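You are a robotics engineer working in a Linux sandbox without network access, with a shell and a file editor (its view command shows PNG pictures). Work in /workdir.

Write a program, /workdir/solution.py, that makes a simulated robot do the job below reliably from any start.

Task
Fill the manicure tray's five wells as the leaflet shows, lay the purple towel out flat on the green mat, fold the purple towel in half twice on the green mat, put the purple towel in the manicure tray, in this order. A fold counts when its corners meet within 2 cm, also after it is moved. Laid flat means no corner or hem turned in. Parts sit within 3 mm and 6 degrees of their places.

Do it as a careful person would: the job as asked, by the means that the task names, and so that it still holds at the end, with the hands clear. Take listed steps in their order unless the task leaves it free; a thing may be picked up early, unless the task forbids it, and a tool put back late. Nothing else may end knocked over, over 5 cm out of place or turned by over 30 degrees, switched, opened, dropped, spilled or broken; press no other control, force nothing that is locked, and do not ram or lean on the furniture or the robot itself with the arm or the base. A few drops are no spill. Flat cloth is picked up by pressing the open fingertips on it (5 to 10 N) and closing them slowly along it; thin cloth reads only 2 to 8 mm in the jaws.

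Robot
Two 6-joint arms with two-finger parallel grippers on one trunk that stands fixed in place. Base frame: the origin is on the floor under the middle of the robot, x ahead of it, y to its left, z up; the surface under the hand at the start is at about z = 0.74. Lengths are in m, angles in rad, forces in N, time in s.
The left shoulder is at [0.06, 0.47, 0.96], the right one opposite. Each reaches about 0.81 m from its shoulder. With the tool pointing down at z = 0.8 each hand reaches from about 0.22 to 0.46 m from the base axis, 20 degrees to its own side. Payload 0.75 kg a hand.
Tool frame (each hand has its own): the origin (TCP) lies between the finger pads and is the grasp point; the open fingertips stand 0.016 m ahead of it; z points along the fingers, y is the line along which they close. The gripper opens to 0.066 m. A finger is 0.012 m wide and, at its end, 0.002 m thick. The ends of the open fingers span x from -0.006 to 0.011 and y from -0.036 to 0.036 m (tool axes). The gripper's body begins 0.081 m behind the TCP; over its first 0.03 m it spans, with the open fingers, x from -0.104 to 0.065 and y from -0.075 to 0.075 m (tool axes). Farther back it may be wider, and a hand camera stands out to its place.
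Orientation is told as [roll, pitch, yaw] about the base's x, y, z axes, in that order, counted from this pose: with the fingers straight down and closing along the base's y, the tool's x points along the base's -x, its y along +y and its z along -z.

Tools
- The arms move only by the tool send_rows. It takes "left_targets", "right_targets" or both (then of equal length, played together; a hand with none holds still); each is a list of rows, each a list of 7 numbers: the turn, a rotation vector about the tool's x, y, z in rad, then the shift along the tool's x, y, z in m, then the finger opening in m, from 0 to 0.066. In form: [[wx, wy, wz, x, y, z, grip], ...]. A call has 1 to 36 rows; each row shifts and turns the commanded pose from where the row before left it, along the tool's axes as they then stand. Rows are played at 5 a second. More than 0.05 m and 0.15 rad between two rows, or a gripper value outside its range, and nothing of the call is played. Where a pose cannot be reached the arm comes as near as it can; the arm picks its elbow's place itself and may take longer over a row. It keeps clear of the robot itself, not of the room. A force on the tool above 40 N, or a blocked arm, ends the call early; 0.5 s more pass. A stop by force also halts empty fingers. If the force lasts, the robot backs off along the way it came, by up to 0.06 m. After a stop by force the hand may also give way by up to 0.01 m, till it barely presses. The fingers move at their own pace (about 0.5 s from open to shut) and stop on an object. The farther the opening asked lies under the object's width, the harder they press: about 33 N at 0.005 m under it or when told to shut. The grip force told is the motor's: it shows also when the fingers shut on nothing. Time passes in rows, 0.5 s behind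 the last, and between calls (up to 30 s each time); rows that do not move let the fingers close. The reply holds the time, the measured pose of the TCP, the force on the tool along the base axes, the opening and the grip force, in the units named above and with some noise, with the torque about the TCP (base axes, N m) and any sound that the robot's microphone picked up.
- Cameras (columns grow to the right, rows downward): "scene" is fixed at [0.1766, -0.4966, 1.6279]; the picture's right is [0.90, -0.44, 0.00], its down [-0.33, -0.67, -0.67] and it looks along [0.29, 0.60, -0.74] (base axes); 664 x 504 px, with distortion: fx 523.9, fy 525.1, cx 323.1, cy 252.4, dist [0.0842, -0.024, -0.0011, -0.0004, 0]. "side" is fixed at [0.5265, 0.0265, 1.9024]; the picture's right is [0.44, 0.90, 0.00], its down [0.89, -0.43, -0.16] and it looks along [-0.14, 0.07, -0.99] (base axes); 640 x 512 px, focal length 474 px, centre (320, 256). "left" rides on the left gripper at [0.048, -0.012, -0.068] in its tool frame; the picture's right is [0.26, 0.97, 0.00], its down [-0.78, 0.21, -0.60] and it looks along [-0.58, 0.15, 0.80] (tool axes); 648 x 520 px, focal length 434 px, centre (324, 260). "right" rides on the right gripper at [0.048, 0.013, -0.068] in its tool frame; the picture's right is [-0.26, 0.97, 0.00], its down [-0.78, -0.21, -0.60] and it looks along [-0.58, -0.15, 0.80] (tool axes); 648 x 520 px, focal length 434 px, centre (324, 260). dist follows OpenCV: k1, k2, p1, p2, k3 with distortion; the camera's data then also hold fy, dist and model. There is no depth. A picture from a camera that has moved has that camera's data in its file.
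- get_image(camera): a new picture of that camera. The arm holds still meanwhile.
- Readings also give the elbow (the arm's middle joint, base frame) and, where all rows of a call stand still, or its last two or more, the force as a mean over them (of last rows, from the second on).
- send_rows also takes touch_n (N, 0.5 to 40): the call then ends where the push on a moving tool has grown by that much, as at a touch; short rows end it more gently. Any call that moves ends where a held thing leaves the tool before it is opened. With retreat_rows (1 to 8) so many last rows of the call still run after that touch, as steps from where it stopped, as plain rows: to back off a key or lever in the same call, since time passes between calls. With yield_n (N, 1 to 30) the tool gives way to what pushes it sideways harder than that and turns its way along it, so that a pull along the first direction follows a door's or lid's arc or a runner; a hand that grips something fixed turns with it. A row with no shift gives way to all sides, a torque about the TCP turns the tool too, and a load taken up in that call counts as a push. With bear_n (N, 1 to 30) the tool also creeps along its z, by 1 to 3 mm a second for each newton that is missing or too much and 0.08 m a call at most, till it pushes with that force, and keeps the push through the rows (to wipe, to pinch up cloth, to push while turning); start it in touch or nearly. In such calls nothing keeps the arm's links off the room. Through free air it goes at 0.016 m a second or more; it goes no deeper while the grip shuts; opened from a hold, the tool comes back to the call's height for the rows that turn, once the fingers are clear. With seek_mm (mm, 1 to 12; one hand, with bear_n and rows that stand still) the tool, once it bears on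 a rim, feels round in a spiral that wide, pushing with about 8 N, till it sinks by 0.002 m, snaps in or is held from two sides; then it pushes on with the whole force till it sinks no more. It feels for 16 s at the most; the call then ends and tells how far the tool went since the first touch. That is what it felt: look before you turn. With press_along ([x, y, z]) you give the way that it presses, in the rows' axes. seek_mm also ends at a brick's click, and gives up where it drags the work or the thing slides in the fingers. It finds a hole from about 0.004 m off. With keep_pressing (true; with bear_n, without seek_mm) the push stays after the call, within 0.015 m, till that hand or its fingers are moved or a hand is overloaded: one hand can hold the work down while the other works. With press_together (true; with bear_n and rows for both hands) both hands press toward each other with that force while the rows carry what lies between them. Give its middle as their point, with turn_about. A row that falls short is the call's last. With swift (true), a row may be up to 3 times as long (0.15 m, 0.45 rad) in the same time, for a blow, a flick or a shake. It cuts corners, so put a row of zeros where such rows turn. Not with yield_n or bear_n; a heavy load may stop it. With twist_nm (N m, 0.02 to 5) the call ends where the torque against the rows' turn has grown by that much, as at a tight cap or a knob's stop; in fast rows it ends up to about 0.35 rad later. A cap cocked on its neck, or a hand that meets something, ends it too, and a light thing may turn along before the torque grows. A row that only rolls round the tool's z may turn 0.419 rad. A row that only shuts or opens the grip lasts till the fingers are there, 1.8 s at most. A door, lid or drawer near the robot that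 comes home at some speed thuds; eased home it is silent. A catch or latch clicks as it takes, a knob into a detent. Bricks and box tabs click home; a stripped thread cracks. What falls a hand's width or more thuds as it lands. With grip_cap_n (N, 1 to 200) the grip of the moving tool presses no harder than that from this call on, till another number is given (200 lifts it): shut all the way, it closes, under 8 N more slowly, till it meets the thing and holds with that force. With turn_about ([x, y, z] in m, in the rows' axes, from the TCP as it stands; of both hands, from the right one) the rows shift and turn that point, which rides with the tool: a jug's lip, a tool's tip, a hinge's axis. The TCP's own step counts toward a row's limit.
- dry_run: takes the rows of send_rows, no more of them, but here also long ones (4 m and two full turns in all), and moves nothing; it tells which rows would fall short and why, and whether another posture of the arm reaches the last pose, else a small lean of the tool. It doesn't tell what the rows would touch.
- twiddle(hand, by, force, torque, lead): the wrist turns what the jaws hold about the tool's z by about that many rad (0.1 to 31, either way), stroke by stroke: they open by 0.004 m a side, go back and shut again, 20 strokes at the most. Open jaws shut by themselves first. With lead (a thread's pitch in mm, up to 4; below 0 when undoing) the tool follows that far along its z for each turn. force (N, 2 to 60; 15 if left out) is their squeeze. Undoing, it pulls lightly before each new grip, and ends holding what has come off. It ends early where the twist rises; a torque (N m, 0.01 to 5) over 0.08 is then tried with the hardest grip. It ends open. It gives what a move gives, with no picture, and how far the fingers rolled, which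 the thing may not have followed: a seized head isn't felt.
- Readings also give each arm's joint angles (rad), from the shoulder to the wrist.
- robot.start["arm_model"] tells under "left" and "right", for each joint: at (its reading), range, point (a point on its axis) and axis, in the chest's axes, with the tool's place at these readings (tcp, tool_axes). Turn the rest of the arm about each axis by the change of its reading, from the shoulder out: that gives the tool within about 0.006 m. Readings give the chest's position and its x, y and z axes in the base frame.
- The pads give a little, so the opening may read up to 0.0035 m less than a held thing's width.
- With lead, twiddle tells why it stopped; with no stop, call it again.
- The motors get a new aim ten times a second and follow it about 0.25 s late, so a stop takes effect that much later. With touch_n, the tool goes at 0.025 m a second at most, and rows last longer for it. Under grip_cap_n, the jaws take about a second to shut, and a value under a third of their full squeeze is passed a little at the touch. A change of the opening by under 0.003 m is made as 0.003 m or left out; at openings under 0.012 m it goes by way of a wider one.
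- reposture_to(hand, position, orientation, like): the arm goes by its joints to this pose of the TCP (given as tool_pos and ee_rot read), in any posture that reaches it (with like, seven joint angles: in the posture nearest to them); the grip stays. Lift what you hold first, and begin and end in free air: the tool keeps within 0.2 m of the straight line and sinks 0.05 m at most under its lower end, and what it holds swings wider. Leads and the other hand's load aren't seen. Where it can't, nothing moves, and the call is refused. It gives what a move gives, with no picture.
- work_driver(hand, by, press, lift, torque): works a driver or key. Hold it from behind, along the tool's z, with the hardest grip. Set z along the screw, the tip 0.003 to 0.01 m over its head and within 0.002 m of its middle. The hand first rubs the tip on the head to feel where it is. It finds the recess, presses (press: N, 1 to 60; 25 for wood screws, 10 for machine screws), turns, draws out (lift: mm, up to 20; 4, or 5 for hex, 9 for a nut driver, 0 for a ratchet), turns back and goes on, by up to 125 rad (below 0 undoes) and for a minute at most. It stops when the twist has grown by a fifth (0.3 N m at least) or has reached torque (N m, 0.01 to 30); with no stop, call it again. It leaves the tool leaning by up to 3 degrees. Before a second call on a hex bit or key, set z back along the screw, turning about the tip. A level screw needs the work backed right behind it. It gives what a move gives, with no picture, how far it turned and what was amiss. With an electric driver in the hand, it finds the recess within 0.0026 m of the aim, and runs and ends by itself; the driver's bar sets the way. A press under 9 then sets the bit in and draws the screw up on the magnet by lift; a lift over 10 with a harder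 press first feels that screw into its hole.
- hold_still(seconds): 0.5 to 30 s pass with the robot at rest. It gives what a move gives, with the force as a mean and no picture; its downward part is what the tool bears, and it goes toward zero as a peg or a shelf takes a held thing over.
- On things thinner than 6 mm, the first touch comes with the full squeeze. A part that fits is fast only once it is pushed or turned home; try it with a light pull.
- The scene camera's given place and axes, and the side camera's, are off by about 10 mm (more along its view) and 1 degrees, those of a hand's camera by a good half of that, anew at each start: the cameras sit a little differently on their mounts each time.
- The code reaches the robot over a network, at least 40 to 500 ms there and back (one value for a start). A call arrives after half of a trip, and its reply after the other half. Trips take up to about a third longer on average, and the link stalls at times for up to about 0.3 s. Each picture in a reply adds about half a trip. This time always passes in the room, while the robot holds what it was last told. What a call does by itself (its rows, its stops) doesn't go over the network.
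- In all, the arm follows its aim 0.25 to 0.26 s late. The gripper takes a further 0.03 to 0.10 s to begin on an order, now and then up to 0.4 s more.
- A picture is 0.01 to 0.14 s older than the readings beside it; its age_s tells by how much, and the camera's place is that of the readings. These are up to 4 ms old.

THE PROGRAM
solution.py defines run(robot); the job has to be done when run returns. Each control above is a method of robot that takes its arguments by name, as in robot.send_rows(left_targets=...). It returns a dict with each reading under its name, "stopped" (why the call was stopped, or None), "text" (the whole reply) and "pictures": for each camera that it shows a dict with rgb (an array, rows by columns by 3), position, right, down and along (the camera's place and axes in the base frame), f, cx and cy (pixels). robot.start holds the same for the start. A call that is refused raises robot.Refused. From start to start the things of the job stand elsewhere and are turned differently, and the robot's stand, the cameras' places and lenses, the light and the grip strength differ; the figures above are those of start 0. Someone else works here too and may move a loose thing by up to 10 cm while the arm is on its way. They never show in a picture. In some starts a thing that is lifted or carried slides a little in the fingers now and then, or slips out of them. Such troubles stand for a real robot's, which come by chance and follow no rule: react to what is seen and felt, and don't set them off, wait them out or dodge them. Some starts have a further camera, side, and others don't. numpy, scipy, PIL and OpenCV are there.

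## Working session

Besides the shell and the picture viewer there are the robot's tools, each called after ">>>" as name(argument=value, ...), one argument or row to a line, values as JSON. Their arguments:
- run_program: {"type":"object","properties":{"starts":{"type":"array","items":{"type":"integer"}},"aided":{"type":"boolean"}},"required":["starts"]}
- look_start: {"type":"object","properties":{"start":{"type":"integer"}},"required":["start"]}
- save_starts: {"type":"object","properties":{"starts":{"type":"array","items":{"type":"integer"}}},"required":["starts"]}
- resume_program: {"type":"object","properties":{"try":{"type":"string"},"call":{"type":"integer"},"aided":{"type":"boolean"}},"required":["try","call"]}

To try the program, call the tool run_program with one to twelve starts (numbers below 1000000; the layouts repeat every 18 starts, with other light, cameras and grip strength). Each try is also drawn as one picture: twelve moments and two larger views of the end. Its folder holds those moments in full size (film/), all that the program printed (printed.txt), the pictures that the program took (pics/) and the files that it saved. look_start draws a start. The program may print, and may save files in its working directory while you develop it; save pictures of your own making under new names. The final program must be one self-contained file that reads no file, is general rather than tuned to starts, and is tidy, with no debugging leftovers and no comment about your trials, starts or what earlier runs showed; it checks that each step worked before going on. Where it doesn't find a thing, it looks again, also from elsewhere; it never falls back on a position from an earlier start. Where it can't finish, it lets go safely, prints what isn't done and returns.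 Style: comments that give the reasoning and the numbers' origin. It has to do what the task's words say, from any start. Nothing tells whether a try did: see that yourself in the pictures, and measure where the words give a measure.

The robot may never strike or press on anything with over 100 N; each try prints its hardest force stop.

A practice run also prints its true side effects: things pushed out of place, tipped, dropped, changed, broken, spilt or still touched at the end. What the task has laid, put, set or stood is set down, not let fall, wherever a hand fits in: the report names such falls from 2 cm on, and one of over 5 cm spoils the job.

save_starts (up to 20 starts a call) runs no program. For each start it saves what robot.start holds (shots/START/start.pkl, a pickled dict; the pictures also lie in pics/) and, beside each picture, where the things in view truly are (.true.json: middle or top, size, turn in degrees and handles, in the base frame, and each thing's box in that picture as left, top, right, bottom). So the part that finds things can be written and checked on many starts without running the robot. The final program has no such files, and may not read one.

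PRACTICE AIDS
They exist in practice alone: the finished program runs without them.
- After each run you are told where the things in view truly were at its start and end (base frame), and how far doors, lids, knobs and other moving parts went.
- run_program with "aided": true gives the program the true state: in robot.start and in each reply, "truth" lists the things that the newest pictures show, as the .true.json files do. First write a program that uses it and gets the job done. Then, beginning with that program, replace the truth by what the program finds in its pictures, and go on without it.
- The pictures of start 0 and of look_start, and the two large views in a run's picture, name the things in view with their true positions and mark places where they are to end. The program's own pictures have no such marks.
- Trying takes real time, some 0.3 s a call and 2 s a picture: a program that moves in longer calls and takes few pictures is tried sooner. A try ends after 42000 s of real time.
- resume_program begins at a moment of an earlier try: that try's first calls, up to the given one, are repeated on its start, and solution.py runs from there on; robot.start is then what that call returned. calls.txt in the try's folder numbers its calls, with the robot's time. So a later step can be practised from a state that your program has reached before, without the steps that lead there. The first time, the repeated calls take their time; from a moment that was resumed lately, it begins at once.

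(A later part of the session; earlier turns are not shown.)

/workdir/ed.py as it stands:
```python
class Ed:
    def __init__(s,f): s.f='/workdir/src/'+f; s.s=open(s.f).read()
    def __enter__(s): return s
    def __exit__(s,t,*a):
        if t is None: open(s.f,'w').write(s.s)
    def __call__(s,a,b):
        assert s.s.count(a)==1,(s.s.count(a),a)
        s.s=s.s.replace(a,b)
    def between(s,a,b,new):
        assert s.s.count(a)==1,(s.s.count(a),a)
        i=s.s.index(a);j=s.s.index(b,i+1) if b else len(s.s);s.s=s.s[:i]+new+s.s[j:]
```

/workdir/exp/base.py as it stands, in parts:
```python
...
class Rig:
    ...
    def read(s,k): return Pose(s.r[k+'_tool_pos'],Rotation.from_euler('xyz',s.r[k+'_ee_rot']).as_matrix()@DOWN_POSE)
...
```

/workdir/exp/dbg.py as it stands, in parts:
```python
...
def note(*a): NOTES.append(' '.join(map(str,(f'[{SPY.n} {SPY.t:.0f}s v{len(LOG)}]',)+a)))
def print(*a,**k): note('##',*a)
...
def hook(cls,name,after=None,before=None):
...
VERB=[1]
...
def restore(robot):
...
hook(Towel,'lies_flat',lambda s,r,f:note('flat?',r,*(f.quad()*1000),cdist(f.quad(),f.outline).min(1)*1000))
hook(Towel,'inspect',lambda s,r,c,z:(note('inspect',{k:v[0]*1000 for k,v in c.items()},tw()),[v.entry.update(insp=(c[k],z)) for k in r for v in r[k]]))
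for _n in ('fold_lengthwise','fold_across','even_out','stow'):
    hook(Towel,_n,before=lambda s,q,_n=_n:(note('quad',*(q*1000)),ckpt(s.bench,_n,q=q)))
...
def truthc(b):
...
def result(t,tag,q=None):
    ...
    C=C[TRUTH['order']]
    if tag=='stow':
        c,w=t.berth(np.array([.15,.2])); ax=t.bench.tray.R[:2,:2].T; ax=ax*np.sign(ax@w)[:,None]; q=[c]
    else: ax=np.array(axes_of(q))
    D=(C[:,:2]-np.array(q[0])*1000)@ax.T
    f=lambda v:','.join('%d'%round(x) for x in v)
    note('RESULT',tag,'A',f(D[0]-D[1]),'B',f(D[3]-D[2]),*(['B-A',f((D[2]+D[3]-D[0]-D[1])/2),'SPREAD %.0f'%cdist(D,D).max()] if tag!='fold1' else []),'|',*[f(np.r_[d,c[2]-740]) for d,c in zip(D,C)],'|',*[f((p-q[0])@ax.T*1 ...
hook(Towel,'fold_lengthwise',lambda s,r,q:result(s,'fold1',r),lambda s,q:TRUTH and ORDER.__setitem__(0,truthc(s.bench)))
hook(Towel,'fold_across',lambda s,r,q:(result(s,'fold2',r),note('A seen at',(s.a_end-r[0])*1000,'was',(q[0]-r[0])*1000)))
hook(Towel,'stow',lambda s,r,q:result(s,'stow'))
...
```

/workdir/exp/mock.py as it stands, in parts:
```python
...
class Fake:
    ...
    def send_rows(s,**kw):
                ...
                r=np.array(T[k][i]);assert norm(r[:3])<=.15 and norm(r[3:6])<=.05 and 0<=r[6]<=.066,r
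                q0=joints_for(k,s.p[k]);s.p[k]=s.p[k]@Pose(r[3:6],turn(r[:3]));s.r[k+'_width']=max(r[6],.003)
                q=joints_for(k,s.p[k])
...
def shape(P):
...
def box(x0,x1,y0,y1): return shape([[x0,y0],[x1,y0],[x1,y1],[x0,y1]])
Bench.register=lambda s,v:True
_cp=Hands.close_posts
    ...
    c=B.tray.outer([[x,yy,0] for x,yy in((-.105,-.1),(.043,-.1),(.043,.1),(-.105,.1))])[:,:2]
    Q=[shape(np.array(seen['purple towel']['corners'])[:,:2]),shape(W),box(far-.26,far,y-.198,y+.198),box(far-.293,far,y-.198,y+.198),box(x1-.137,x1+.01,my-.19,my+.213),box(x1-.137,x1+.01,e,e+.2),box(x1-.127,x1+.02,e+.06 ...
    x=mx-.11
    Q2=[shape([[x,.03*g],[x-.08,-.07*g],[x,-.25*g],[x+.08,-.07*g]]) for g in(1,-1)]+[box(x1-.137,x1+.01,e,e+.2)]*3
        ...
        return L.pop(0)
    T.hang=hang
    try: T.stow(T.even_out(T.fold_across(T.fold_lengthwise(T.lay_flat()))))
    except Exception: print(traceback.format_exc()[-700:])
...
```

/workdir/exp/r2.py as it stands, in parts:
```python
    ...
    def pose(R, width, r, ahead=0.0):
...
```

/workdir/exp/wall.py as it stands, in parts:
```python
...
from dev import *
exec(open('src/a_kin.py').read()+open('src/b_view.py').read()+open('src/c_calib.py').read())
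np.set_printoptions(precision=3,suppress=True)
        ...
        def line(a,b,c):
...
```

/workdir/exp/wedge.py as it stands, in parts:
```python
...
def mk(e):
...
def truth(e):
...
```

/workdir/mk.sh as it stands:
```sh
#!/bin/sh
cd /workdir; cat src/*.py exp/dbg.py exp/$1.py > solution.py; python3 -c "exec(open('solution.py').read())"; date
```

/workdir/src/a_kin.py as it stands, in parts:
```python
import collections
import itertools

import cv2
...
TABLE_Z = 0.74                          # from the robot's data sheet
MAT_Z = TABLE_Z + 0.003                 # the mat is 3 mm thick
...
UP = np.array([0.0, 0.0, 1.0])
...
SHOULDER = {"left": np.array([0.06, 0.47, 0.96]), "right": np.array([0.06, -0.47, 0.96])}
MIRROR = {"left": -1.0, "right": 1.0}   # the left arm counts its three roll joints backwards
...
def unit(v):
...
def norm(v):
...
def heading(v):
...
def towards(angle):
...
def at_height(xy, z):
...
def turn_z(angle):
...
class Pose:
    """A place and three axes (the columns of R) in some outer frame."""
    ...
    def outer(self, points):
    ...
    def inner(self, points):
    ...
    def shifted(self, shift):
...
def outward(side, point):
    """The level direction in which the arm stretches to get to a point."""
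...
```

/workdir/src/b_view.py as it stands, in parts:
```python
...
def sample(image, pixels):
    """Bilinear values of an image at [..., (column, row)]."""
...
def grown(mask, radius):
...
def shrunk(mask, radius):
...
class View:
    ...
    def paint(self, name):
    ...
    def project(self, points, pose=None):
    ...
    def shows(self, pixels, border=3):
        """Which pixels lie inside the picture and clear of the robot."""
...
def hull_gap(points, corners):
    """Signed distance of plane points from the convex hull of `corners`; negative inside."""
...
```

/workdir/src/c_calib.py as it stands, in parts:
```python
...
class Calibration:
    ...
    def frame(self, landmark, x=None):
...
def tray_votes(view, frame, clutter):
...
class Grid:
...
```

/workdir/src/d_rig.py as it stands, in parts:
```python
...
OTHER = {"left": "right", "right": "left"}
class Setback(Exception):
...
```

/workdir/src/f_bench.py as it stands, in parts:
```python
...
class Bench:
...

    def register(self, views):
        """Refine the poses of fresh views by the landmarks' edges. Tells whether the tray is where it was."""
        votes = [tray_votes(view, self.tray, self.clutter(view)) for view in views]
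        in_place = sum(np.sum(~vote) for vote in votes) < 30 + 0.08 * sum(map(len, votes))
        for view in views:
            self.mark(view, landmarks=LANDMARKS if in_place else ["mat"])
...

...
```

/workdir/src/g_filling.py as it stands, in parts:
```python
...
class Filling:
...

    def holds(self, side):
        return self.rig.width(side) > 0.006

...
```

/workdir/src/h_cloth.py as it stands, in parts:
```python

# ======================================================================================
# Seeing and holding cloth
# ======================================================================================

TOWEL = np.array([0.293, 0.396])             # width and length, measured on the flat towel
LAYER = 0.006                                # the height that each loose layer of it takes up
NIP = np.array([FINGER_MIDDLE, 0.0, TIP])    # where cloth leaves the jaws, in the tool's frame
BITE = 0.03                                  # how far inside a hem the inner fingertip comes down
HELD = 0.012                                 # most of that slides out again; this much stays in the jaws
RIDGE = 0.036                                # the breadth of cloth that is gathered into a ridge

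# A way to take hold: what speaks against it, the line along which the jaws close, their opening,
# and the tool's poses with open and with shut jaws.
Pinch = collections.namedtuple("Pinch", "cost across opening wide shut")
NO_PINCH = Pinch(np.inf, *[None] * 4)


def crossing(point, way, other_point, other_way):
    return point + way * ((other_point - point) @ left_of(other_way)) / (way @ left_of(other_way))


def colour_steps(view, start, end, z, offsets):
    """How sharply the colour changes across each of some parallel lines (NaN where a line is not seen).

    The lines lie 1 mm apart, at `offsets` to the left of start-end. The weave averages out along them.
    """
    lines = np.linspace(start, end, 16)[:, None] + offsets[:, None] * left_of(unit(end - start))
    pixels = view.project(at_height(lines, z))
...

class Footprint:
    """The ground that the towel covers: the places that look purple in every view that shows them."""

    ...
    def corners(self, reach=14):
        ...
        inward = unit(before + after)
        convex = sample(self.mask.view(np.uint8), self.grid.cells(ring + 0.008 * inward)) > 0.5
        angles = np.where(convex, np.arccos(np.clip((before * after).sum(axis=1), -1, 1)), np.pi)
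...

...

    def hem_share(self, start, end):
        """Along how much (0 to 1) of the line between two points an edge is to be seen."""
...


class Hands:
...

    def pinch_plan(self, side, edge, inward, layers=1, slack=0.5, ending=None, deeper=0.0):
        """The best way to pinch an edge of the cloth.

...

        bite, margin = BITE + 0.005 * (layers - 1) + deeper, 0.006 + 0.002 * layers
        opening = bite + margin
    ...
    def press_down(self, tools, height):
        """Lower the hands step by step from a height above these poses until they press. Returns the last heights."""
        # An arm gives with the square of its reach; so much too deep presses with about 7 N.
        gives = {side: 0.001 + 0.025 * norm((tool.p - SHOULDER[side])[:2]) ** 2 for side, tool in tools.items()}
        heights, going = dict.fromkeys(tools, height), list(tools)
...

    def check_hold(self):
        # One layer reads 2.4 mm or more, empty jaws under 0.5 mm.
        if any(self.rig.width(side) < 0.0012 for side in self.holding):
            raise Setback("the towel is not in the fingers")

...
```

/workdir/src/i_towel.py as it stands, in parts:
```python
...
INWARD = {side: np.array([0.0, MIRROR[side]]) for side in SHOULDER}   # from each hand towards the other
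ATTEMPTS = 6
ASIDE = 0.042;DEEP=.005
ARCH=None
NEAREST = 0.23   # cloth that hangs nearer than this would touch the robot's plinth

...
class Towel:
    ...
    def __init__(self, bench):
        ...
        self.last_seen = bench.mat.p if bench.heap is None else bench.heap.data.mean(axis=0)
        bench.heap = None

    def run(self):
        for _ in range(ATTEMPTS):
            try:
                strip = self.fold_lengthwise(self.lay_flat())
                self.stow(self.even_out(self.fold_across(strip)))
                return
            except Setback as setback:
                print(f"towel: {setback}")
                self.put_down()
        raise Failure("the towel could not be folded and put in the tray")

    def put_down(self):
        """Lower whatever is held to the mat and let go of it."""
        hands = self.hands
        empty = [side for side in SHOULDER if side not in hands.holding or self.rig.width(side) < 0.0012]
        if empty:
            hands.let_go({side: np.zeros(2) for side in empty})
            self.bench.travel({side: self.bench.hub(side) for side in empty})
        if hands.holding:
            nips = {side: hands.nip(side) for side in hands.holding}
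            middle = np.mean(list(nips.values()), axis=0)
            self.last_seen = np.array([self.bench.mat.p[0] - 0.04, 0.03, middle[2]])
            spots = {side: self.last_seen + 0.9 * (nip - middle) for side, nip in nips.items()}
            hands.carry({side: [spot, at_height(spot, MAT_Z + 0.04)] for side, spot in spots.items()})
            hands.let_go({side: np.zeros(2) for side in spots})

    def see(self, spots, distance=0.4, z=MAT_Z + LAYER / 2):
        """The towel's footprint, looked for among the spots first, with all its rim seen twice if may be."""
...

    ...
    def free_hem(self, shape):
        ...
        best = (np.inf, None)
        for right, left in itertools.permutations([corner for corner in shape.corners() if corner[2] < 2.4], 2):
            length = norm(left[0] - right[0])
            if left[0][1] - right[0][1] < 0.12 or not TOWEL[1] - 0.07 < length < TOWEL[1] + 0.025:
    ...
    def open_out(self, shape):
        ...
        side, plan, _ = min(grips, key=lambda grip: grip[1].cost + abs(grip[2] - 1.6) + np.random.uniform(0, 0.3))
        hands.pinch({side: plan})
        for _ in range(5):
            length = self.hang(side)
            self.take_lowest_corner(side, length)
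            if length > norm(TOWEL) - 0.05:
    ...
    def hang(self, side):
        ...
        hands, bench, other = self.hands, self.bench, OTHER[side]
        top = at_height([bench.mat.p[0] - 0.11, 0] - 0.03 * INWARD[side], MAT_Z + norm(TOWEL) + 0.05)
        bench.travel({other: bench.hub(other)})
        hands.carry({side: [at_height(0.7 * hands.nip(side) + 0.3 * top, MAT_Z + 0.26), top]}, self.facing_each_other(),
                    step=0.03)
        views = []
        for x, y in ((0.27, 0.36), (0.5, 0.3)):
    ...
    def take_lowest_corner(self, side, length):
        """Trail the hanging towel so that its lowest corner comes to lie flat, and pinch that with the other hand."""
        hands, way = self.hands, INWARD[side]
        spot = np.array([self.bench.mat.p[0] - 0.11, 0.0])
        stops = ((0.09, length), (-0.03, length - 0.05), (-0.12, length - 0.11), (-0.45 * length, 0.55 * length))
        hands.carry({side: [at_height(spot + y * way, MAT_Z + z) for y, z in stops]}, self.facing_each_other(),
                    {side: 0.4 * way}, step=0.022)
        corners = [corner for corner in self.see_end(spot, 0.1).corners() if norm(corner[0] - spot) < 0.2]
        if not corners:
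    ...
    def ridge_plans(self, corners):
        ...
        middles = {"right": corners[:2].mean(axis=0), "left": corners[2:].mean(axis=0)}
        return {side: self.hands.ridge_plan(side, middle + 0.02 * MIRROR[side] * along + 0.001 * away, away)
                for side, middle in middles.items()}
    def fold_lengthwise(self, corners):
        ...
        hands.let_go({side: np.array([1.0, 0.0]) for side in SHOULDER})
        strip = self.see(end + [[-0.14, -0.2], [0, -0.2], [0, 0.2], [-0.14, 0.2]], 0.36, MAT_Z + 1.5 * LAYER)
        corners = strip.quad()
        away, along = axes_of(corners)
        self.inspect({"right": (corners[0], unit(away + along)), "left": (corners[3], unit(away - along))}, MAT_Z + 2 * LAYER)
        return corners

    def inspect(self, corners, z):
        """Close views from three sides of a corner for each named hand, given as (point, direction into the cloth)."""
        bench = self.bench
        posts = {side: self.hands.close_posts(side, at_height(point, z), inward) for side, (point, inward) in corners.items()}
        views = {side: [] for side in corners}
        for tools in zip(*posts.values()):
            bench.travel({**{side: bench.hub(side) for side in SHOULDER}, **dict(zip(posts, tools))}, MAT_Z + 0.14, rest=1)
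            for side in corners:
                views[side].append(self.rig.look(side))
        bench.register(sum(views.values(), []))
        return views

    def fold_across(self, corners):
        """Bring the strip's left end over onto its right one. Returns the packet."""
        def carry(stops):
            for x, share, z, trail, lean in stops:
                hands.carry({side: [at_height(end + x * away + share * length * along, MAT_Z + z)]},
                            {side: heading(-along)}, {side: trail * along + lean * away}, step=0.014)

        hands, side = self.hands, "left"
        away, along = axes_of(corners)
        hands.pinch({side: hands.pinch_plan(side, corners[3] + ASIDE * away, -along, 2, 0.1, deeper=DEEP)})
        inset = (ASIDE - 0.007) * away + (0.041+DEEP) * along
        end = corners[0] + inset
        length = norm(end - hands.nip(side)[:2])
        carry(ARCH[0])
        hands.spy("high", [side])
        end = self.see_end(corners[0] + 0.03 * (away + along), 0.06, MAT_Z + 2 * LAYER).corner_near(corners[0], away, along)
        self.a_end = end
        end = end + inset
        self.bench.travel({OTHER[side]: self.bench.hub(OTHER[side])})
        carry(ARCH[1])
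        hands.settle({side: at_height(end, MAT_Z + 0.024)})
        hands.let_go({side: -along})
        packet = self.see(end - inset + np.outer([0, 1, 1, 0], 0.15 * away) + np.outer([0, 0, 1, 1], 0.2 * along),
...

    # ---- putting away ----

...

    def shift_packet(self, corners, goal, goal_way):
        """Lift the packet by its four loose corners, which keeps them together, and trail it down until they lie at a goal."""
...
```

```bash
cd /workdir && grep -n "COMPARTMENT\b.*=\|TRAY_FLOOR.*=" src/*.py; cp -r src src_bak_0103 && python3 - <<'E'
from ed import Ed
with Ed('h_cloth.py') as r:
    r('''class Footprint:
''','''def wedge_scores(view, patch):
    """For each cell of a level patch, how plainly two hems start there that run about along its rows and columns."""
    pixels = view.project(patch)
    image = np.log(sample(view.rgb, pixels) + 0.02).astype(np.float32)
    size, starts = image.shape[:2], []
    for angle in np.r_[-30:31:6, 60:121:6]:
        turned = cv2.getRotationMatrix2D((size[0] / 2, size[1] / 2), float(angle), 1)
        rows = cv2.blur(cv2.warpAffine(image, turned, size, borderMode=cv2.BORDER_REPLICATE), (7, 1))
        steps = np.abs(ndimage.gaussian_filter1d(rows, 1.0, axis=0, order=1)).max(axis=2)
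        # Only the crests of narrow steps count, since the shading on a curved layer is broad. The weave gives 0.003.
        edges = np.maximum(ndimage.white_tophat(steps, size=(9, 1)) - 0.003, 0)
        edges = ndimage.maximum_filter1d(edges * (steps > 0.99 * ndimage.maximum_filter1d(steps, 3, axis=0)), 3, axis=0)
        edges /= edges + 0.008   # so a faint hem on cloth counts nearly as much as a plain one on the mat
        ahead, behind = (np.min([np.roll(edges, -cell, axis=1) for cell in cells], axis=0)
                         for cells in ((2, 7, 12, 17), (-6, -10)))
        starts.append(cv2.warpAffine(ahead - behind, turned, size, flags=cv2.WARP_INVERSE_MAP | cv2.INTER_LINEAR))
    on_cloth = grown(sample(view.paint("purple").view(np.uint8), pixels) > 0.5, 4) & shrunk(view.shows(pixels), 4)
    return np.reshape(starts, (2, -1, *size)).max(axis=1).min(axis=0).clip(0) * on_cloth


def find_corners(views, frame):
    """The corners of stacked layers near a frame's origin, whose hems run about along its x and y axes."""
    grid = Grid((-0.04, -0.04), (0.07, 0.07), 0.0005)
    heights = np.arange(MAT_Z + 0.001 - frame.p[2], 0.022, 0.0015)
    places = np.vstack([at_height(grid.xy[4:-30:2, 4:-30:2].reshape(-1, 2), z) for z in heights])
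    eyes, scores = [frame.inner(view.pose.p) for view in views], []
    for view, eye in zip(views, eyes):
        wedges = ndimage.gaussian_filter(wedge_scores(view, frame.outer(at_height(grid.xy, 0.0))), 1.0)
        scores.append(sample(wedges, grid.cells(eye + (places - eye) * eye[2] / (eye[2] - places[:, 2:]))))
    scores = [0.4, 0.6] @ np.sort(scores, axis=0)[:2]   # a corner must show in all views, or plainly in all but one
    found = []
    while scores.max() > 0.23:   # wrinkles, and hems that only seem to cross, stay below this
        found.append(places[scores.argmax()])
        offsets = places - found[-1]
        for eye in eyes:   # what lies on the same rays is mostly accounted for now
            scores[norm(np.cross(offsets, unit(found[-1] - eye))) < 0.0025] *= 0.75
        scores[norm(offsets * [1, 1, 0.8]) < 0.005] = 0
    return frame.outer(np.reshape(found, (-1, 3)))


class Footprint:
''')
    r('''    def hem_share(self''','''    def oblong(self, size):
        """The corners, once the outline is found to be a rectangle of about this size."""
        corners = self.quad()
        sides = np.sort(norm(corners - np.roll(corners, -1, axis=0)))
        # A fold takes up to 2 cm of the length, or adds that much where the layers are staggered.
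        if np.abs(sides - np.repeat(size, 2)).max() > 0.027 or np.abs(hull_gap(self.outline, corners)).max() > 0.02:
            raise Setback("it does not lie neatly folded")
        return corners

    def covers(self, points):
        return sample(self.mask.view(np.uint8), self.grid.cells(points)) > 0.5

    def hem_share(self''')
    r('''convex = sample(self.mask.view(np.uint8), self.grid.cells(ring + 0.008 * inward)) > 0.5''','''convex = self.covers(ring + 0.008 * inward)''')
    r(''', ending=None, deeper=0.0):''',''', ending=None):''')
    r('''BITE + 0.005 * (layers - 1) + deeper, 0.006''','''BITE + 0.01 * min(layers - 1, 2), 0.006''')
    r('''        # An arm gives with the square of its reach; so much too deep presses with about 7 N.
        gives = {side: 0.001 + 0.025 * norm((tool.p - SHOULDER[side])[:2]) ** 2 for side, tool in tools.items()}''',
'''        # An arm gives the more, the farther it reaches; so much too deep presses with about 10 N.
        gives = {side: np.interp(norm((tool.p - SHOULDER[side])[:2]), [0.3, 0.7], [0.002, 0.013]) for side, tool in tools.items()}''')
with Ed('f_bench.py') as r:
    r('''    def register(self, views):
        """Refine the poses of fresh views by the landmarks' edges. Tells whether the tray is where it was."""
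        votes = [tray_votes(view, self.tray, self.clutter(view)) for view in views]
        in_place = sum(np.sum(~vote) for vote in votes) < 30 + 0.08 * sum(map(len, votes))
''','''    def tray_in_place(self, views):
        votes = [tray_votes(view, self.tray, self.clutter(view)) for view in views]
        return sum(np.sum(~vote) for vote in votes) < 30 + 0.08 * sum(map(len, votes))

    def register(self, views):
        """Refine the poses of fresh views by the landmarks' edges. Tells whether the tray is where it was."""
        in_place = self.tray_in_place(views)
''')
with Ed('g_filling.py') as r:
    r('''    def run(self):
        waiting = list(PARTS)
''','''    def run(self):
        self.find_parts(self.bench.survey(), PARTS)
        waiting = list(PARTS)
''')
    r('''    def holds(self, side):''','''    def put_down(self):
        """Set whatever is still in a hand down on the mat, just as it hangs."""
        for side, (part, held) in list(self.bench.loads.items()):
            aim, spot = self.rig.aim[side], self.bench.mat.outer([-0.12, -0.18 * MIRROR[side], MAT_Z - TABLE_Z])
            tool = Pose(spot, turn_z(heading(outward(side, spot)) - heading(outward(side, aim.p))) @ aim.R)
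            tool = tool.shifted(UP * (MAT_Z - (tool @ held).outer(part.skin)[:, 2].min()))
            self.bench.travel({side: tool.shifted(UP * 0.04)})
            self.rig.move(side, tool, 0.004)
            self.release(side, tool @ held)

    def holds(self, side):''')
with Ed('i_towel.py') as r:
    r.between('ATTEMPTS = 6','NEAREST =','''ATTEMPTS = 10    # cloth never falls the same way twice, so a poor fold is undone and made anew
MEET = 0.0185    # the 2 cm within which the corners have to meet, less the error of measuring
''')
    r.between('    def run(self):','    def see(self','''    def run(self):
        for _ in range(ATTEMPTS):
            try:
                self.put_down()
                strip = self.fold_lengthwise(self.lay_flat())
                self.stow(self.even_out(self.fold_across(strip)))
                return
            except Setback as setback:
                print(f"towel: {setback}")
        raise Failure("the towel could not be folded neatly and put in the tray")

    def put_down(self):
        """Lower whatever is held to the mat and let go of it."""
        hands = self.hands
        empty = [side for side in SHOULDER if side not in hands.holding or self.rig.width(side) < NO_CLOTH]
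        if empty:
            hands.let_go({side: np.zeros(2) for side in empty})
            self.bench.travel({side: self.bench.hub(side) for side in empty})
        if hands.holding:
            nips = {side: np.maximum(hands.nip(side), [0, -1, MAT_Z + 0.36]) for side in hands.holding}
            middle = np.mean(list(nips.values()), axis=0)
            self.last_seen = np.array([self.bench.mat.p[0] - 0.04, 0.03, middle[2]])
            spots = {side: self.last_seen + 0.9 * (nip - middle) for side, nip in nips.items()}
            hands.carry({side: [nips[side], spot, at_height(spot, MAT_Z + 0.04)] for side, spot in spots.items()})
            hands.let_go({side: np.zeros(2) for side in spots})

''')
    r('''        bench.heap = None
''','''        self.open_ground = np.array([max(bench.mat.p[0] - 0.085, 0.43), 0.0])   # both hands reach it, and the edge is far
        self.stacks = collections.deque([4, 5])   # how many layers to allow for in pinching the packet, in turn
        bench.heap = None
''')
    r('''        hands.pinch({side: plan})
        for _ in range(5):''','''        hands.pinch({side: plan})
        if norm(shape.middle - self.bench.tray.p[:2]) < 0.2:   # straight up, so as not to drag it over the bottles
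            hands.carry({side: [at_height(shape.middle, MAT_Z + z) for z in (0.17, 0.4)]})
        for _ in range(6):''')
    r('''        top = at_height([bench.mat.p[0] - 0.11, 0] - 0.03 * INWARD[side], MAT_Z + norm(TOWEL) + 0.05)
        bench.travel({other: bench.hub(other)})
        hands.carry({side: [at_height(0.7 * hands.nip(side) + 0.3 * top, MAT_Z + 0.26), top]}, self.facing_each_other(),
                    step=0.03)
''','''        top = at_height(self.open_ground - 0.03 * INWARD[side], MAT_Z + norm(TOWEL) + 0.05)
        bench.travel({other: bench.hub(other)})
        hands.carry({side: [top + (hands.nip(side) - top) * [0.7, 0.7, 0.55], top]}, self.facing_each_other(), step=0.03)
''')
    r('''        hands, way = self.hands, INWARD[side]
        spot = np.array([self.bench.mat.p[0] - 0.11, 0.0])
''','''        hands, way, spot = self.hands, INWARD[side], self.open_ground
''')
    r('''.corners() if norm(corner[0] - spot) < 0.2]''','''.corners()
                   if norm(corner[0] - spot) < 0.2 and corner[0][0] > self.bench.mat.p[0] + TABLE_FRONT + 0.04]''')
    r('''middle + 0.02 * MIRROR[side] * along + 0.001 * away, away)''','''middle + MIRROR[side] * (0.02 * along - 0.001 * away), away)''')
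    r.between('        strip = self.see(end + [[-0.14','    # ---- putting away','''        strip = self.see(end + [[-0.14, -0.2], [0, -0.2], [0, 0.2], [-0.14, 0.2]], 0.36, MAT_Z + 1.5 * LAYER)
        return strip.oblong(TOWEL * [0.5, 1])

    def fold_across(self, corners):
        """Bring the strip's left end over onto its right one. Returns the packet."""
        def carry(*stops):
            for x, share, z, lean in stops:
                hands.carry({side: [at_height(end + x * away + share * length * along, MAT_Z + z)]},
                            {side: heading(-along)}, {side: lean * along}, step=0.014)

        hands, side = self.hands, "left"
        away, along = axes_of(corners)
        hands.pinch({side: hands.pinch_plan(side, corners[3] + 0.053 * away, -along, 2, 0.1)})
        inset = 0.051 * away + 0.05 * along
        end = corners[0] + inset
        length = norm(end - hands.nip(side)[:2])
        carry((0, 0.93, 0.06, 0.3), (0.003, 0.8, 0.09, 0.6), (0.01, 0.6, 0.12, 0.6), (0.015, 0.45, 0.15, 0.5),
              (0.015, 0.33, 0.165, 0.4))
        hands.spy("high", [side])
        end = self.see_end(corners[0] + 0.03 * (away + along), 0.06, MAT_Z + 2 * LAYER).corner_near(corners[0], away, along)
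        end = end + inset
        self.bench.travel({OTHER[side]: self.bench.hub(OTHER[side])})
        carry((0.012, 0.17, 0.13, 0.2), (0.006, 0.06, 0.08, 0), (0, 0.015, 0.05, 0))
        hands.settle({side: at_height(end, MAT_Z + 0.024)})
        hands.let_go({side: -along})
        return self.see(round_about(end + 0.025 * away + 0.05 * along, 0.12), 0.28, MAT_Z + 2 * LAYER).oblong(TOWEL / 2)

    def mismatch(self, side, corners):
        """How far apart the packet's four loose corners lie, at the first of its outline's corners."""
        bench, views = self.bench, []
        point, inward = bench.ground(corners[0]) + UP * 3 * LAYER, unit(corners[2] - corners[0])
        for tool in self.hands.close_posts(side, point, inward):
            bench.travel({side: tool, OTHER[side]: bench.hub(OTHER[side])}, MAT_Z + 0.14, rest=1)
            views.append(self.rig.look(side))
        bench.register(views)
        found = find_corners(views, Pose(point, turn_z(heading(axes_of(corners)[0]))))
        if len(found) < 2:
            return np.inf
        # The bottom corner mostly lies hidden, this far behind the one above it.
        points = np.vstack([found[:, :2], found[found[:, 2].argmin(), :2] + 0.007 * inward])
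        return cdist(points, points).max()

''')
    r.between('    def shift_packet(','','''    def lift_packet(self, corners, height):
        """Lift the packet by its four loose corners, which keeps them together, until it hangs."""
        corner, way = corners[0], unit(corners[2] - corners[0])
        self.hands.pinch({"left": self.hands.pinch_plan("left", corner + 0.008 * way, way, self.stacks[0], 0.25)})
        self.swing_packet(corner, way, [(0.105, 0.12), (0.175, 0.2)], step=0.018)
        # Four layers read 8 mm or more; one that was missed is still lying where the corner was.
        if self.see_end(corner + 0.04 * way, 0.05).covers(corner + 0.05 * way) or self.rig.width("left") < 0.007:
            self.stacks.rotate()
            raise Setback("one of its layers stayed behind")
        self.bench.travel({"right": self.bench.hub("right")})
        self.swing_packet(corner, way, [(0.235, 0.265), (0.235, height)], step=0.018)

    def swing_packet(self, corner, way, stops, lean=0.0, **options):
        """Carry the held corners through stops that are given as distance from a place along a way, and height."""
        self.hands.carry({"left": [at_height(corner + ahead * way, MAT_Z + z) for ahead, z in stops]},
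                         {"left": heading(way)}, {"left": lean * way}, **options)

    def lay_packet(self, corner, way):
        """Trail the hanging packet down so that its loose corners come to lie at a place. Returns it, those first."""
        self.swing_packet(corner, way, [(0.22, 0.22), (0.175, 0.18), (0.115, 0.125), (0.06, 0.068)], 0.5, step=0.012)
        self.hands.settle({"left": self.bench.ground(corner + 0.034 * way) + UP * 0.018})
        self.hands.let_go({"left": -0.6 * way})
        corners = self.see(round_about(corner + 0.125 * way, 0.12), 0.28, MAT_Z + 0.014).oblong(TOWEL / 2)
        return np.roll(corners, -np.argmin(corners @ way), axis=0)

    def even_out(self, corners):
        """See that the corners meet. Where they nearly do, hanging the packet by them draws its layers into line."""
        for lifts_left in (2, 1, 0):
            mismatch = self.mismatch("right", corners)
            if mismatch < MEET:
                return corners
            if mismatch > MEET + 0.005 * lifts_left:
                break
            goal, way = corners[0] + [0.01, 0.03], unit(corners[2] - corners[0])
            self.lift_packet(corners, 0.27)
            self.swing_packet(goal, way, [(0.22, 0.27)], step=0.02, rest=3)
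            corners = self.lay_packet(goal, way)
        raise Setback("its corners do not meet")

    def stow(self, corners):
        bench = self.bench
        if not bench.tray_in_place(self.hands.glance(round_about(bench.tray.p, 0.16), [], 0.4)):
            bench.sweep()
            bench.places = {part: bench.tray @ part.well for part in PARTS}
        goal, way = self.berth(np.array(axes_of(corners)) @ (corners[2] - corners[0]))
        self.lift_packet(corners, 0.36)   # so it hangs clear of the bottles
        self.swing_packet(goal, way, [(0.22, 0.36)], step=0.02, rest=3)
        if not bench.tray_in_place([self.rig.look("left")] + bench.fixed_views()):
            raise Setback("the tray is no longer where it was")
        corners = self.lay_packet(goal, way)
        if box_distance(bench.tray.inner(at_height(corners, 0.0))[:, :2], *COMPARTMENT).max() > 0.015:
            raise Setback("it hangs over the tray's brim")
        if self.mismatch("left", corners) > MEET:
            raise Setback("its corners have come apart in the tray")
''')
with Ed('h_cloth.py') as r:
    r('''        # One layer reads 2.4 mm or more, empty jaws under 0.5 mm.
        if any(self.rig.width(side) < 0.0012 for''','''        if any(self.rig.width(side) < NO_CLOTH for''')
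    r('''RIDGE = 0.036 ''','''NO_CLOTH = 0.0012                            # one layer reads 2.4 mm or more, empty jaws under 0.5 mm
RIDGE = 0.036 ''')
open('src/j_job.py','w').write('''

# ======================================================================================
# The job
# ======================================================================================

def run(robot):
    troubles = (Setback, Failure, robot.Refused)
    bench = Bench(Rig(robot))
    worker = filling = Filling(bench)
    undone = "filling the wells, and laying out, folding and putting away the towel"
    try:
        filling.run()
        undone = "laying out, folding and putting away the towel"
        worker = Towel(bench)
        worker.run()
        worker, undone = filling, "keeping the parts in their wells"
        for part in PARTS:   # the towel passed close by them
            filling.seat(part)
        print("Done: the wells are filled, and the towel lies folded in the tray.")
    except troubles as trouble:
        print(f"Not done: {undone} ({trouble}).")
        with contextlib.suppress(*troubles):
            worker.put_down()
    with contextlib.suppress(*troubles):
        bench.travel({side: bench.hub(side) for side in SHOULDER})
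''')
with Ed('a_kin.py') as r: r('import collections\n','import collections\nimport contextlib\n')
E
grep -h "hang \|footprint" runs/054*/notes.txt | grep -A1 "hang " | cut -c1-170 | head -70
```

```text
src/e_parts.py:8:COMPARTMENT = ((-0.130, -0.12), (0.068, 0.12))   # for the towel, in the tray's frame
src/e_parts.py:9:TRAY_FLOOR = 0.006                               # of that compartment
src/i_towel.py:301:        middle = tray.outer(at_height(np.mean(COMPARTMENT, axis=0), 0.0))[:2]
[299 577s v110] hang right L 0.414 nip [457.5 -27.  523.6] 424,10,118 502,-8,397 461,-71,460 485,27,140 open 0.12 top 536
[304 591s v112] footprint 0.0675 302,-247:46 310,-475:77 364,31:105 482,-408:114 473,-12:124 408,-456:125 412,27:145 | 363,32,3 472,-173,107 470,-229,145 398,35,13 open 0
--
[341 673s v118] hang left L 0.407 nip [453.1  25.5 532.7] 392,12,477 456,77,285 440,-24,134 515,4,240 open 0.09 top 542
[346 686s v120] footprint 0.1398 557,821:77 444,-53:97 314,747:118 527,118:128 378,16:143 487,-8:145 308,708:153 | 385,182,177 462,135,19 444,-62,8 529,110,6 open 0.24 to
[367 725s v124] hang right L 0.481 nip [454.9 -27.9 529.5] 486,-16,51 478,-68,271 445,-39,537 423,-1,177 open 0.11 top 542
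[372 738s v126] footprint 0.0882 354,-204:44 350,-473:78 498,87:95 513,-417:125 551,46:137 | 496,89,6 407,-272,4 450,-224,278 436,-146,7 open 0.41 top 278
--
[583 1242s v173] hang left L 0.407 nip [455.8  30.6 540.7] 447,-49,432 444,78,152 463,75,154 439,-35,435 open 0.1 top 555
[588 1256s v175] footprint 0.1660 601,821:78 430,-9:98 583,-27:99 342,743:118 310,417:137 | 371,126,144 428,-16,6 456,-6,6 369,154,144 open 0.27 top 246
[608 1293s v179] hang right L 0.410 nip [459.1 -28.4 528.1] 477,-69,130 383,-23,416 404,-2,417 499,-7,127 open 0.11 top 530
[613 1308s v181] footprint 0.0590 449,-436:67 368,-185:69 358,-471:75 481,87:105 368,63:109 | 478,27,6 430,-258,126 403,-207,104 486,87,13 open 0.28 top 240
[634 1348s v185] hang left L 0.481 nip [455.3  27.3 539.4] 428,-20,286 463,-20,73 442,21,184 449,32,524 open 0.12 top 548
[639 1362s v187] footprint 0.1370 539,802:74 442,-69:74 350,745:109 525,2:130 | 434,304,36 451,-73,11 432,78,17 444,226,260 open 0.32 top 278
--
[677 1450s v195] hang right L 0.481 nip [458.1 -26.5 525.1] 436,-77,154 418,-45,521 393,-55,314 456,54,67 open 0.12 top 533
[682 1464s v197] footprint 0.0684 333,-221:46 346,-474:77 434,74:97 467,-433:125 394,48:133 | 441,-156,6 424,-249,267 429,-277,31 435,76,6 open 0.29 top 268
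--
[289 499s v106] hang right L 0.325 nip [401.4 -27.7 531.4] 462,-50,549 453,21,357 331,10,205 375,-115,327 open 0.13 top 559
[294 511s v108] footprint 0.0772 272,17:41 231,-645:88 411,-68:90 194,-622:130 434,-122:133 403,-339:143 | 459,-165,178 445,-107,29 262,15,-23 407,-171,3 open 0.19 top 19
--
[329 581s v124] hang right L 0.435 nip [401.9 -27.1 537. ] 428,33,100 329,-28,276 438,-27,542 430,20,228 open 0.1 top 550
[334 594s v126] footprint 0.0672 232,-534:20 467,-183:102 399,91:108 346,75:141 335,-419:143 | 406,98,11 354,-245,3 432,-188,231 474,-186,4 open 0.31 top 256
[355 630s v130] hang left L 0.481 nip [403.1  26.1 533. ] 404,41,544 440,103,167 450,-26,49 471,-23,279 open 0.09 top 544
[360 642s v132] footprint 0.0678 244,854:17 437,-77:73 435,269:118 334,26:145 | 405,227,280 414,151,6 442,-79,6 442,269,6 open 0.32 top 280
--
[549 1056s v176] hang left L 0.393 nip [398.8  32.  542.5] 366,42,419 427,80,157 417,81,152 353,-6,439 open 0.1 top 555
[554 1068s v178] footprint 0.0947 236,896:57 499,-53:97 428,-75:118 406,-46:133 173,808:138 | 357,253,138 423,-49,6 412,-55,12 326,223,141 open 0.19 top 248
[574 1104s v182] hang right L 0.433 nip [403.9 -28.3 535.3] 404,0,166 425,-45,462 364,28,366 410,15,121 open 0.12 top 544
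[579 1117s v184] footprint 0.0656 194,-602:18 390,61:85 234,-396:122 487,3:126 282,-467:127 365,-399:133 | 401,12,6 384,-219,169 302,-240,94 409,64,10 open 0.29 top 256
[600 1155s v188] hang left L 0.471 nip [400.2  26.8 533.2] 361,-1,332 471,8,79 415,68,166 420,40,544 open 0.14 top 548
[605 1168s v190] footprint 0.1476 420,377:43 235,890:60 445,-53:99 170,800:141 324,-1:143 | 386,259,36 454,-53,6 389,141,6 421,221,264 open 0.42 top 276
--
[323 499s v116] hang right L 0.416 nip [406.4 -28.6 533.9] 375,30,145 462,3,429 439,-96,474 419,42,168 open 0.12 top 560
[328 510s v118] footprint 0.0602 246,-221:45 248,-461:75 433,-338:91 441,-411:93 354,5:130 390,0:134 437,-69:136 | 354,14,7 426,-174,109 469,-230,160 384,14,12 open 0.24 
[349 546s v122] hang left L 0.403 nip [403.2  24.8 536.9] 410,30,537 420,85,163 402,102,193 420,51,565 open 0.1 top 565
[354 556s v124] footprint 0.0616 210,609:21 423,296:46 453,-17:96 320,-65:102 | 402,184,228 455,-17,6 417,44,6 428,193,251 open 0.26 top 251
--
[391 620s v130] hang left L 0.396 nip [402.8  24.1 530.4] 397,50,148 367,-43,408 394,-9,403 420,64,150 open 0.11 top 539
[396 630s v132] footprint 0.0547 149,749:9 412,211:22 257,316:30 459,26:95 328,-17:98 422,-11:149 286,244:151 | 374,-1,6 364,72,142 330,151,116 462,28,10 open 0.23 top 24
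[417 661s v136] hang right L 0.402 nip [407.1 -28.3 536. ] 411,63,438 409,-29,137 397,-54,139 373,44,419 open 0.1 top 541
[422 671s v138] footprint 0.0626 418,-344:41 268,-459:82 380,39:102 519,31:103 308,-234:124 391,-425:125 268,-298:152 | 405,-102,128 377,46,6 375,27,6 324,-126,124 open 0
[442 704s v142] hang left L 0.411 nip [402.3  24.8 536.9] 416,51,148 368,25,432 329,40,430 471,3,137 open 0.11 top 544
[447 714s v144] footprint 0.0522 208,600:18 410,276:38 473,-69:95 346,-41:108 | 415,-31,6 359,204,139 352,243,128 473,-71,6 open 0.26 top 246
[467 750s v148] hang right L 0.459 nip [407.7 -29.7 537.2] 391,-122,289 462,-11,68 394,1,193 403,-30,542 open 0.14 top 553
[472 760s v150] footprint 0.0627 291,-181:41 282,-455:75 405,-362:86 451,83:100 401,-423:113 453,-205:129 491,-59:147 | 355,-269,5 454,89,6 392,-144,3 401,-208,257 open 0
--
[664 1154s v193] hang left L 0.228 nip [401.  26. 538.] 361,45,354 321,-4,409 344,-14,374 355,8,365 open 0.11 top 551
[669 1165s v195] footprint 0.0407 309,321:70 457,-9:107 491,76:116 272,93:127 366,262:133 403,-15:133 290,52:137 | 335,39,6 287,70,35 291,49,18 312,36,8 open 0.17 top 148
[689 1196s v199] hang right L 0.386 nip [407.2 -31.1 536.2] 388,-38,416 422,42,162 421,16,159 349,20,432 open 0.11 top 547
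[694 1207s v201] footprint 0.0687 433,-336:72 278,-453:83 411,86:93 300,-246:110 300,6:112 405,-423:125 | 375,-204,93 413,94,9 412,67,6 331,-133,112 open 0.31 top 227
[715 1242s v205] hang left L 0.476 nip [400.3  25.5 537.8] 418,9,193 403,34,542 414,96,280 458,32,68 open 0.13 top 553
[720 1253s v207] footprint 0.0789 222,590:24 444,383:51 461,-52:98 406,270:141 507,38:151 | 411,202,7 402,219,266 364,260,9 463,-54,10 open 0.4 top 276
--
[312 579s v116] hang right L 0.443 nip [405.5 -29.7 537. ] 352,-55,328 385,-91,97 463,-56,181 385,-31,526 open 0.11 top 554
[317 592s v118] footprint 0.0876 222,-749:77 374,27:99 541,-32:113 477,-282:151 | 420,-270,62 372,32,6 452,-81,6 380,-205,250 open 0.37 top 268
--
[494 973s v158] hang left L 0.481 nip [409.7  21.3 524.1] 362,103,291 427,-19,51 342,-12,158 410,27,532 open 0.13 top 539
[499 986s v160] footprint 0.0790 181,263:27 237,489:56 427,-79:98 208,206:148 453,317:148 | 432,294,8 430,-82,6 398,152,6 407,219,266 open 0.39 top 274
--
[326 596s v118] hang right L 0.340 nip [352.  -30.1 537.9] 399,-54,544 419,13,376 265,6,217 333,-86,350 open 0.13 top 567
[331 609s v120] footprint 0.0746 120,-737:29 234,0:83 371,-144:108 319,-48:123 328,-319:126 | 406,-170,191 382,-126,20 232,7,3 346,-188,11 open 0.18 top 214
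[352 644s v124] hang left L 0.467 nip [349.3  21.3 529. ] 390,18,49 239,28,278 342,35,539 274,-18,178 open 0.1 top 541
[357 657s v126] footprint 0.1439 291,248:29 707,897:75 439,-57:100 364,-67:101 262,170:106 516,897:109 292,82:118 | 361,-64,6 259,170,8 348,222,271 316,98,6 open 0.3 top 
--
[558 1111s v173] hang left L 0.400 nip [358.6  23.5 526.2] 363,52,137 323,-47,437 301,-15,437 371,70,140 open 0.12 top 542
[563 1124s v175] footprint 0.2083 774,897:71 338,-65:98 491,-37:99 512,897:110 342,310:145 | 335,-63,6 270,178,131 253,187,154 362,-16,5 open 0.3 top 237
[583 1159s v179] hang right L 0.403 nip [353.  -29.  537.2] 283,-11,412 380,-38,137 422,-2,140 301,-30,427 open 0.1 top 541
[588 1172s v181] footprint 0.0581 120,-729:14 290,61:102 423,83:106 | 310,-233,119 389,35,6 425,91,6 339,-215,113 open 0.27 top 236
[609 1209s v185] hang left L 0.481 nip [358.7  22.2 523.3] 349,26,49 377,107,272 356,26,523 332,52,165 open 0.1 top 532
```

```bash
cd /workdir && sed -i 's/^ATTEMPTS = 10 /ATTEMPTS = 14 /' src/i_towel.py && python3 - <<'E'
s=open('exp/dbg.py').read()
a=s.index("hook(Towel,'inspect'");b=s.index("for _n in ('fold_lengthwise'")
s=s[:a]+'''_fc=find_corners
def find_corners(views,frame):
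    r=_fc(views,frame);note('corners',*[','.join('%d'%round(x) for x in (frame.inner(p)+[0,0,frame.p[2]-.74])*1000) for p in r])
    for v in views: v.entry.update(insp=((frame.p[:2],towards(heading(frame.R[:,0])+.85)),frame.p[2]))
    return r
hook(Towel,'mismatch',lambda s,r,k,c:note('RESULT      measured %.1f'%(r*1000)))
hook(Footprint,'oblong',before=lambda s,z:note('oblong',norm(s.quad()-np.roll(s.quad(),-1,0))*1000,'gap',np.percentile(hull_gap(s.outline,s.quad()),[0,100])*1000))
hook(Bench,'tray_in_place',lambda s,r,v:r or note('tray NOT in place'))
'''+s[b:]
a=s.index("    if tag=='stow':");b=s.index("    D=(C[:,:2]")
s=s[:a]+"    ax=np.array(axes_of(q))\n    if norm(q[1]-q[0])>norm(q[3]-q[0]): ax=ax[::-1]\n"+s[b:]
a=s.index("hook(Towel,'fold_across',lambda s,r,q:(result")
s=s[:a]+'''hook(Towel,'fold_across',lambda s,r,q:result(s,'fold2',r))
hook(Towel,'lay_packet',lambda s,r,c,w:result(s,'stow' if c[1]>.3 else 'even',r))
def _hand(s,q):
    if 'purple towel' in TRUTH:
        C=truthc(s.bench);note('RESULT hand %+d'%np.sign(np.cross(C[1]-C[0],C[2]-C[1])[2]))
hook(Towel,'fold_lengthwise',before=_hand)
hook(Towel,'swing_packet',lambda s,r,*a:note('   w %.1f'%(s.rig.width('left')*1000)))
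ATTEMPTS=4
'''
open('exp/dbg.py','w').write(s)
open('exp/e15.py','w').write('''_run=run
@spied
def run(robot):
    VERB.clear()
    if robot.start['t']<1: return _run(robot)
    b,tag,ex=restore(robot);t=Towel(b);exec(PRE)
    S=['fold_lengthwise','fold_across','even_out','stow']
    if tag in S:
        q=ex['q']
        for n in S[S.index(tag):]: q=getattr(t,n)(q)
    else:
        t.last_seen=np.array(ex['at']);t.run()
    f=Filling(b)
    for p in PARTS: f.seat(p)
SPYPICS=[]
PRE="t.stacks.rotate()"
''')
s=open('exp/mock.py').read()
s=s.replace("Bench.register=lambda s,v:True","Bench.register=Bench.tray_in_place=lambda s,v:True\nMM=[]\ndef find_corners(v,f): return np.array([f.p,f.p+[MM.pop(0),0,.01]])\nFootprint.covers0=Footprint.covers;Footprint.covers=lambda s,p:s.covers0(p) if np.ndim(p)>1 else False")
s=s.replace("    T.hang=hang\n","    T.hang=hang;MM[:]=[.02,.01,.01]\n").replace("x=mx-.11","x=T.open_ground[0]").replace("]*3","]*4").replace("e+.06,e+.26","e+.03,e+.23")
open('exp/mock.py','w').write(s)
E
S="0 1 3 13" python3 - < exp/mock.py; (cat exp/wedge.py; cat <<'E'
import time
L=[]
for n,(run,g) in enumerate(D):
    (c,w),z=g[0]['insp'];C=truth(g[-1])
    if z>.756 and n%3==0:
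        t=time.time();O=find_corners([mk(e) for e in g],Pose(at_height(c,z),turn_z(heading(w)-.85)));sp=lambda X:cdist(X[:,:2],X[:,:2]).max()*1000 if len(X) else 0
        L.append('%d t%d m%d n%d %.1fs'%(n,sp(C),sp(O),len(O),time.time()-t))
print(' | '.join(L))
E
) | python3 -
```

```text
Traceback (most recent call last):
  File "<stdin>", line 59, in <module>
  File "<string>", line 2539, in even_out
  File "<string>", line 2513, in lift_packet
Setback: one of its layers stayed behind

start 0 0.461 0.17 t 318 cpu 11
Traceback (most recent call last):
  File "<stdin>", line 59, in <module>
  File "<string>", line 2539, in even_out
  File "<string>", line 2513, in lift_packet
Setback: one of its layers stayed behind

start 1 0.511 0.12 t 308 cpu 10
Traceback (most recent call last):
  File "<stdin>", line 59, in <module>
  File "<string>", line 2539, in even_out
  File "<string>", line 2513, in lift_packet
Setback: one of its layers stayed behind

start 3 0.561 0.07 t 313 cpu 10
Traceback (most recent call last):
  File "<stdin>", line 59, in <module>
  File "<string>", line 2539, in even_out
  File "<string>", line 2513, in lift_packet
Setback: one of its layers stayed behind

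start 13 0.461 0.07 t 317 cpu 10
3 t19 m18 n3 0.6s | 9 t17 m0 n0 0.5s | 12 t18 m18 n4 0.6s | 18 t17 m13 n4 0.7s | 24 t19 m10 n3 0.6s | 27 t36 m35 n4 0.6s | 33 t176 m16 n3 0.6s | 39 t190 m0 n0 0.7s | 42 t17 m18 n5 0.8s | 48 t223 m0 n0 0.5s | 51 t29 m31 n5 0.6s | 57 t50 m47 n5 0.7s | 63 t21 m20 n3 0.6s | 66 t16 m15 n3 0.6s | 75 t24 m16 n3 0.6s | 78 t26 m26 n5 0.6s | 84 t274 m1 n2 0.6s | 87 t29 m31 n4 0.6s | 93 t156 m12 n2 0.6s | 99 t37 m35 n3 0.6s | 102 t19 m23 n4 0.6s | 108 t42 m42 n6 0.7s
```

```bash
cd /workdir && sed -i "s/max(r\[6\],.003)/max(r[6],.008)/" exp/mock.py && S="0 1 3 13" python3 - < exp/mock.py; ./mk.sh e15
```

```text
start 0 0.461 0.17 t 431 cpu 13
start 1 0.511 0.12 t 418 cpu 20
start 3 0.561 0.07 t 418 cpu 20
start 13 0.461 0.07 t 426 cpu 25
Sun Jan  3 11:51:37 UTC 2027
```

>>> resume_program(
  try="043_start31",
  call=516,
  aided=true,
)

```text
start 31: the program ran to its end; ended at 1076 s after 35 calls; force stops 0; side effects: none; picture: runs/060_start31/film.png
truly, at the start (base frame, m): manicure tray middle [0.521, 0.48, 0.751], turned -82.0 degrees; red polish bottle middle [0.27, 0.36, 0.775], turned 84.0 degrees; remover bottle middle [0.325, 0.565, 0.789], turned 120.0 degrees; cuticle cream jar middle [0.282, 0.463, 0.76], turned 67.0 degrees; pink polish bottle middle [0.278, -0.228, 0.775], turned 115.0 degrees; nail buffer block middle [0.346, -0.292, 0.785], turned 177.0 degrees; purple towel middle [0.545, -0.335, 0.763], its own corners [[0.472, -0.248, 0.743], [0.511, -0.378, 0.742], [0.634, -0.431, 0.743], [0.551, -0.276, 0.775]], 26% lying open; green mat top [0.461, 0.07, 0.743], turned 90.0 degrees; manicure tray top [0.516, 0.511, 0.746], turned 8.0 degrees
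truly, at the end (base frame, m): manicure tray middle [0.519, 0.48, 0.751], turned -82.0 degrees; red polish bottle middle [0.477, 0.371, 0.783], turned -172.0 degrees; remover bottle middle [0.631, 0.391, 0.797], turned -173.0 degrees; cuticle cream jar middle [0.525, 0.377, 0.775], turned 75.0 degrees; pink polish bottle middle [0.43, 0.364, 0.783], turned -172.0 degrees; nail buffer block middle [0.583, 0.384, 0.793], turned 8.0 degrees; purple towel middle [0.398, 0.016, 0.759], its own corners [[0.331, -0.082, 0.762], [0.398, 0.069, 0.751], [0.32, -0.086, 0.747], [0.334, -0.096, 0.746]], 26% lying open; green mat top [0.461, 0.07, 0.743], turned 90.0 degrees; manicure tray top [0.515, 0.511, 0.746], turned 8.0 degrees; manicure tray leaflet middle [0.794, 0.125, 0.873], turned -88.0 degrees
ile "solution.py", line 2644, in g
    r=f(self,*a,**k)
  File "solution.py", line 1957, in oblong
    raise Setback("it does not lie neatly folded")
<run_path>.Setback: it does not lie neatly folded

[35 1075s v9] end real 179 cpu 5 MB 194
```

```bash
cd /workdir; cut -c1-220 runs/$(ls runs | tail -1)/notes.txt
```

```text
[0 0s v0] restored even_out 990.0 990.2 0.0020000000000000018
[2 0s v2] quad [ 319.9 -123.9] [ 472.4 -112. ] [462.4  82.3] [310.8  79.8]
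[2 0s v2] CKPT even_out
[8 1003s v5] corners 8,2,17 -1,12,8 12,21,28
[8 1003s v5] RESULT      measured 19.4
[15 1020s v5]    down l w64.4 nip[ 335 -108   14] miss[ -1   4 -15] 
[16 1025s v5]    shut l w8.6 nip[348 -91  13] miss[  5  15 -13] 
[17 1027s v5]    up l w8.3 nip[352 -71  40] miss[ 1 -5 17] 
[18 1030s v5]    w 7.7
[22 1042s v7] footprint 0.0349 619,-21:61 440,-43:90 382,-29:92 326,201:98 571,65:107 431,171:110 310,132:145 | 429,28,209 435,18,38 416,31,192 425,21,189 open 0.14 top 209
[24 1051s v7]    w 7.7
[25 1052s v7]    w 7.6
[26 1058s v7]    w 7.6
[28 1061s v7]    laid l w7.6 nip[352 -67  21] miss[-2  1 -1] 
[29 1062s v7]    open l w25.6 nip[349 -67  16] miss[0 1 4] 
[35 1075s v9] footprint 0.0286 475,-71:98 324,87:98 451,107:106 310,38:121 330,-89:121 | 331,-82,22 398,69,11 320,-86,7 334,-96,6 open 0.26 top 45
[35 1075s v9] oblong [152.7 190.2 122.7 191.4] gap [-7.7 20.5]
[35 1075s v9] Traceback (most recent call last):
  File "solution.py", line 2627, in run
    try: f(SPY)
         ~^^^^^
  File "solution.py", line 2761, in run
    for n in S[S.index(tag):]: q=getattr(t,n)(q)
                                 ~~~~~~~~~~~~^^^
  File "solution.py", line 2644, in g
    r=f(self,*a,**k)
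  File "solution.py", line 2541, in even_out
    corners = self.lay_packet(goal, way)
  File "solution.py", line 2644, in g
    r=f(self,*a,**k)
  File "solution.py", line 2527, in lay_packet
    corners = self.see(round_about(corner + 0.125 * way, 0.12), 0.28, MAT_Z + 0.014).oblong(TOWEL / 2)
  File "solution.py", line 2644, in g
    r=f(self,*a,**k)
  File "solution.py", line 1957, in oblong
    raise Setback("it does not lie neatly folded")
<run_path>.Setback: it does not lie neatly folded

[35 1075s v9] end real 179 cpu 5 MB 194
```

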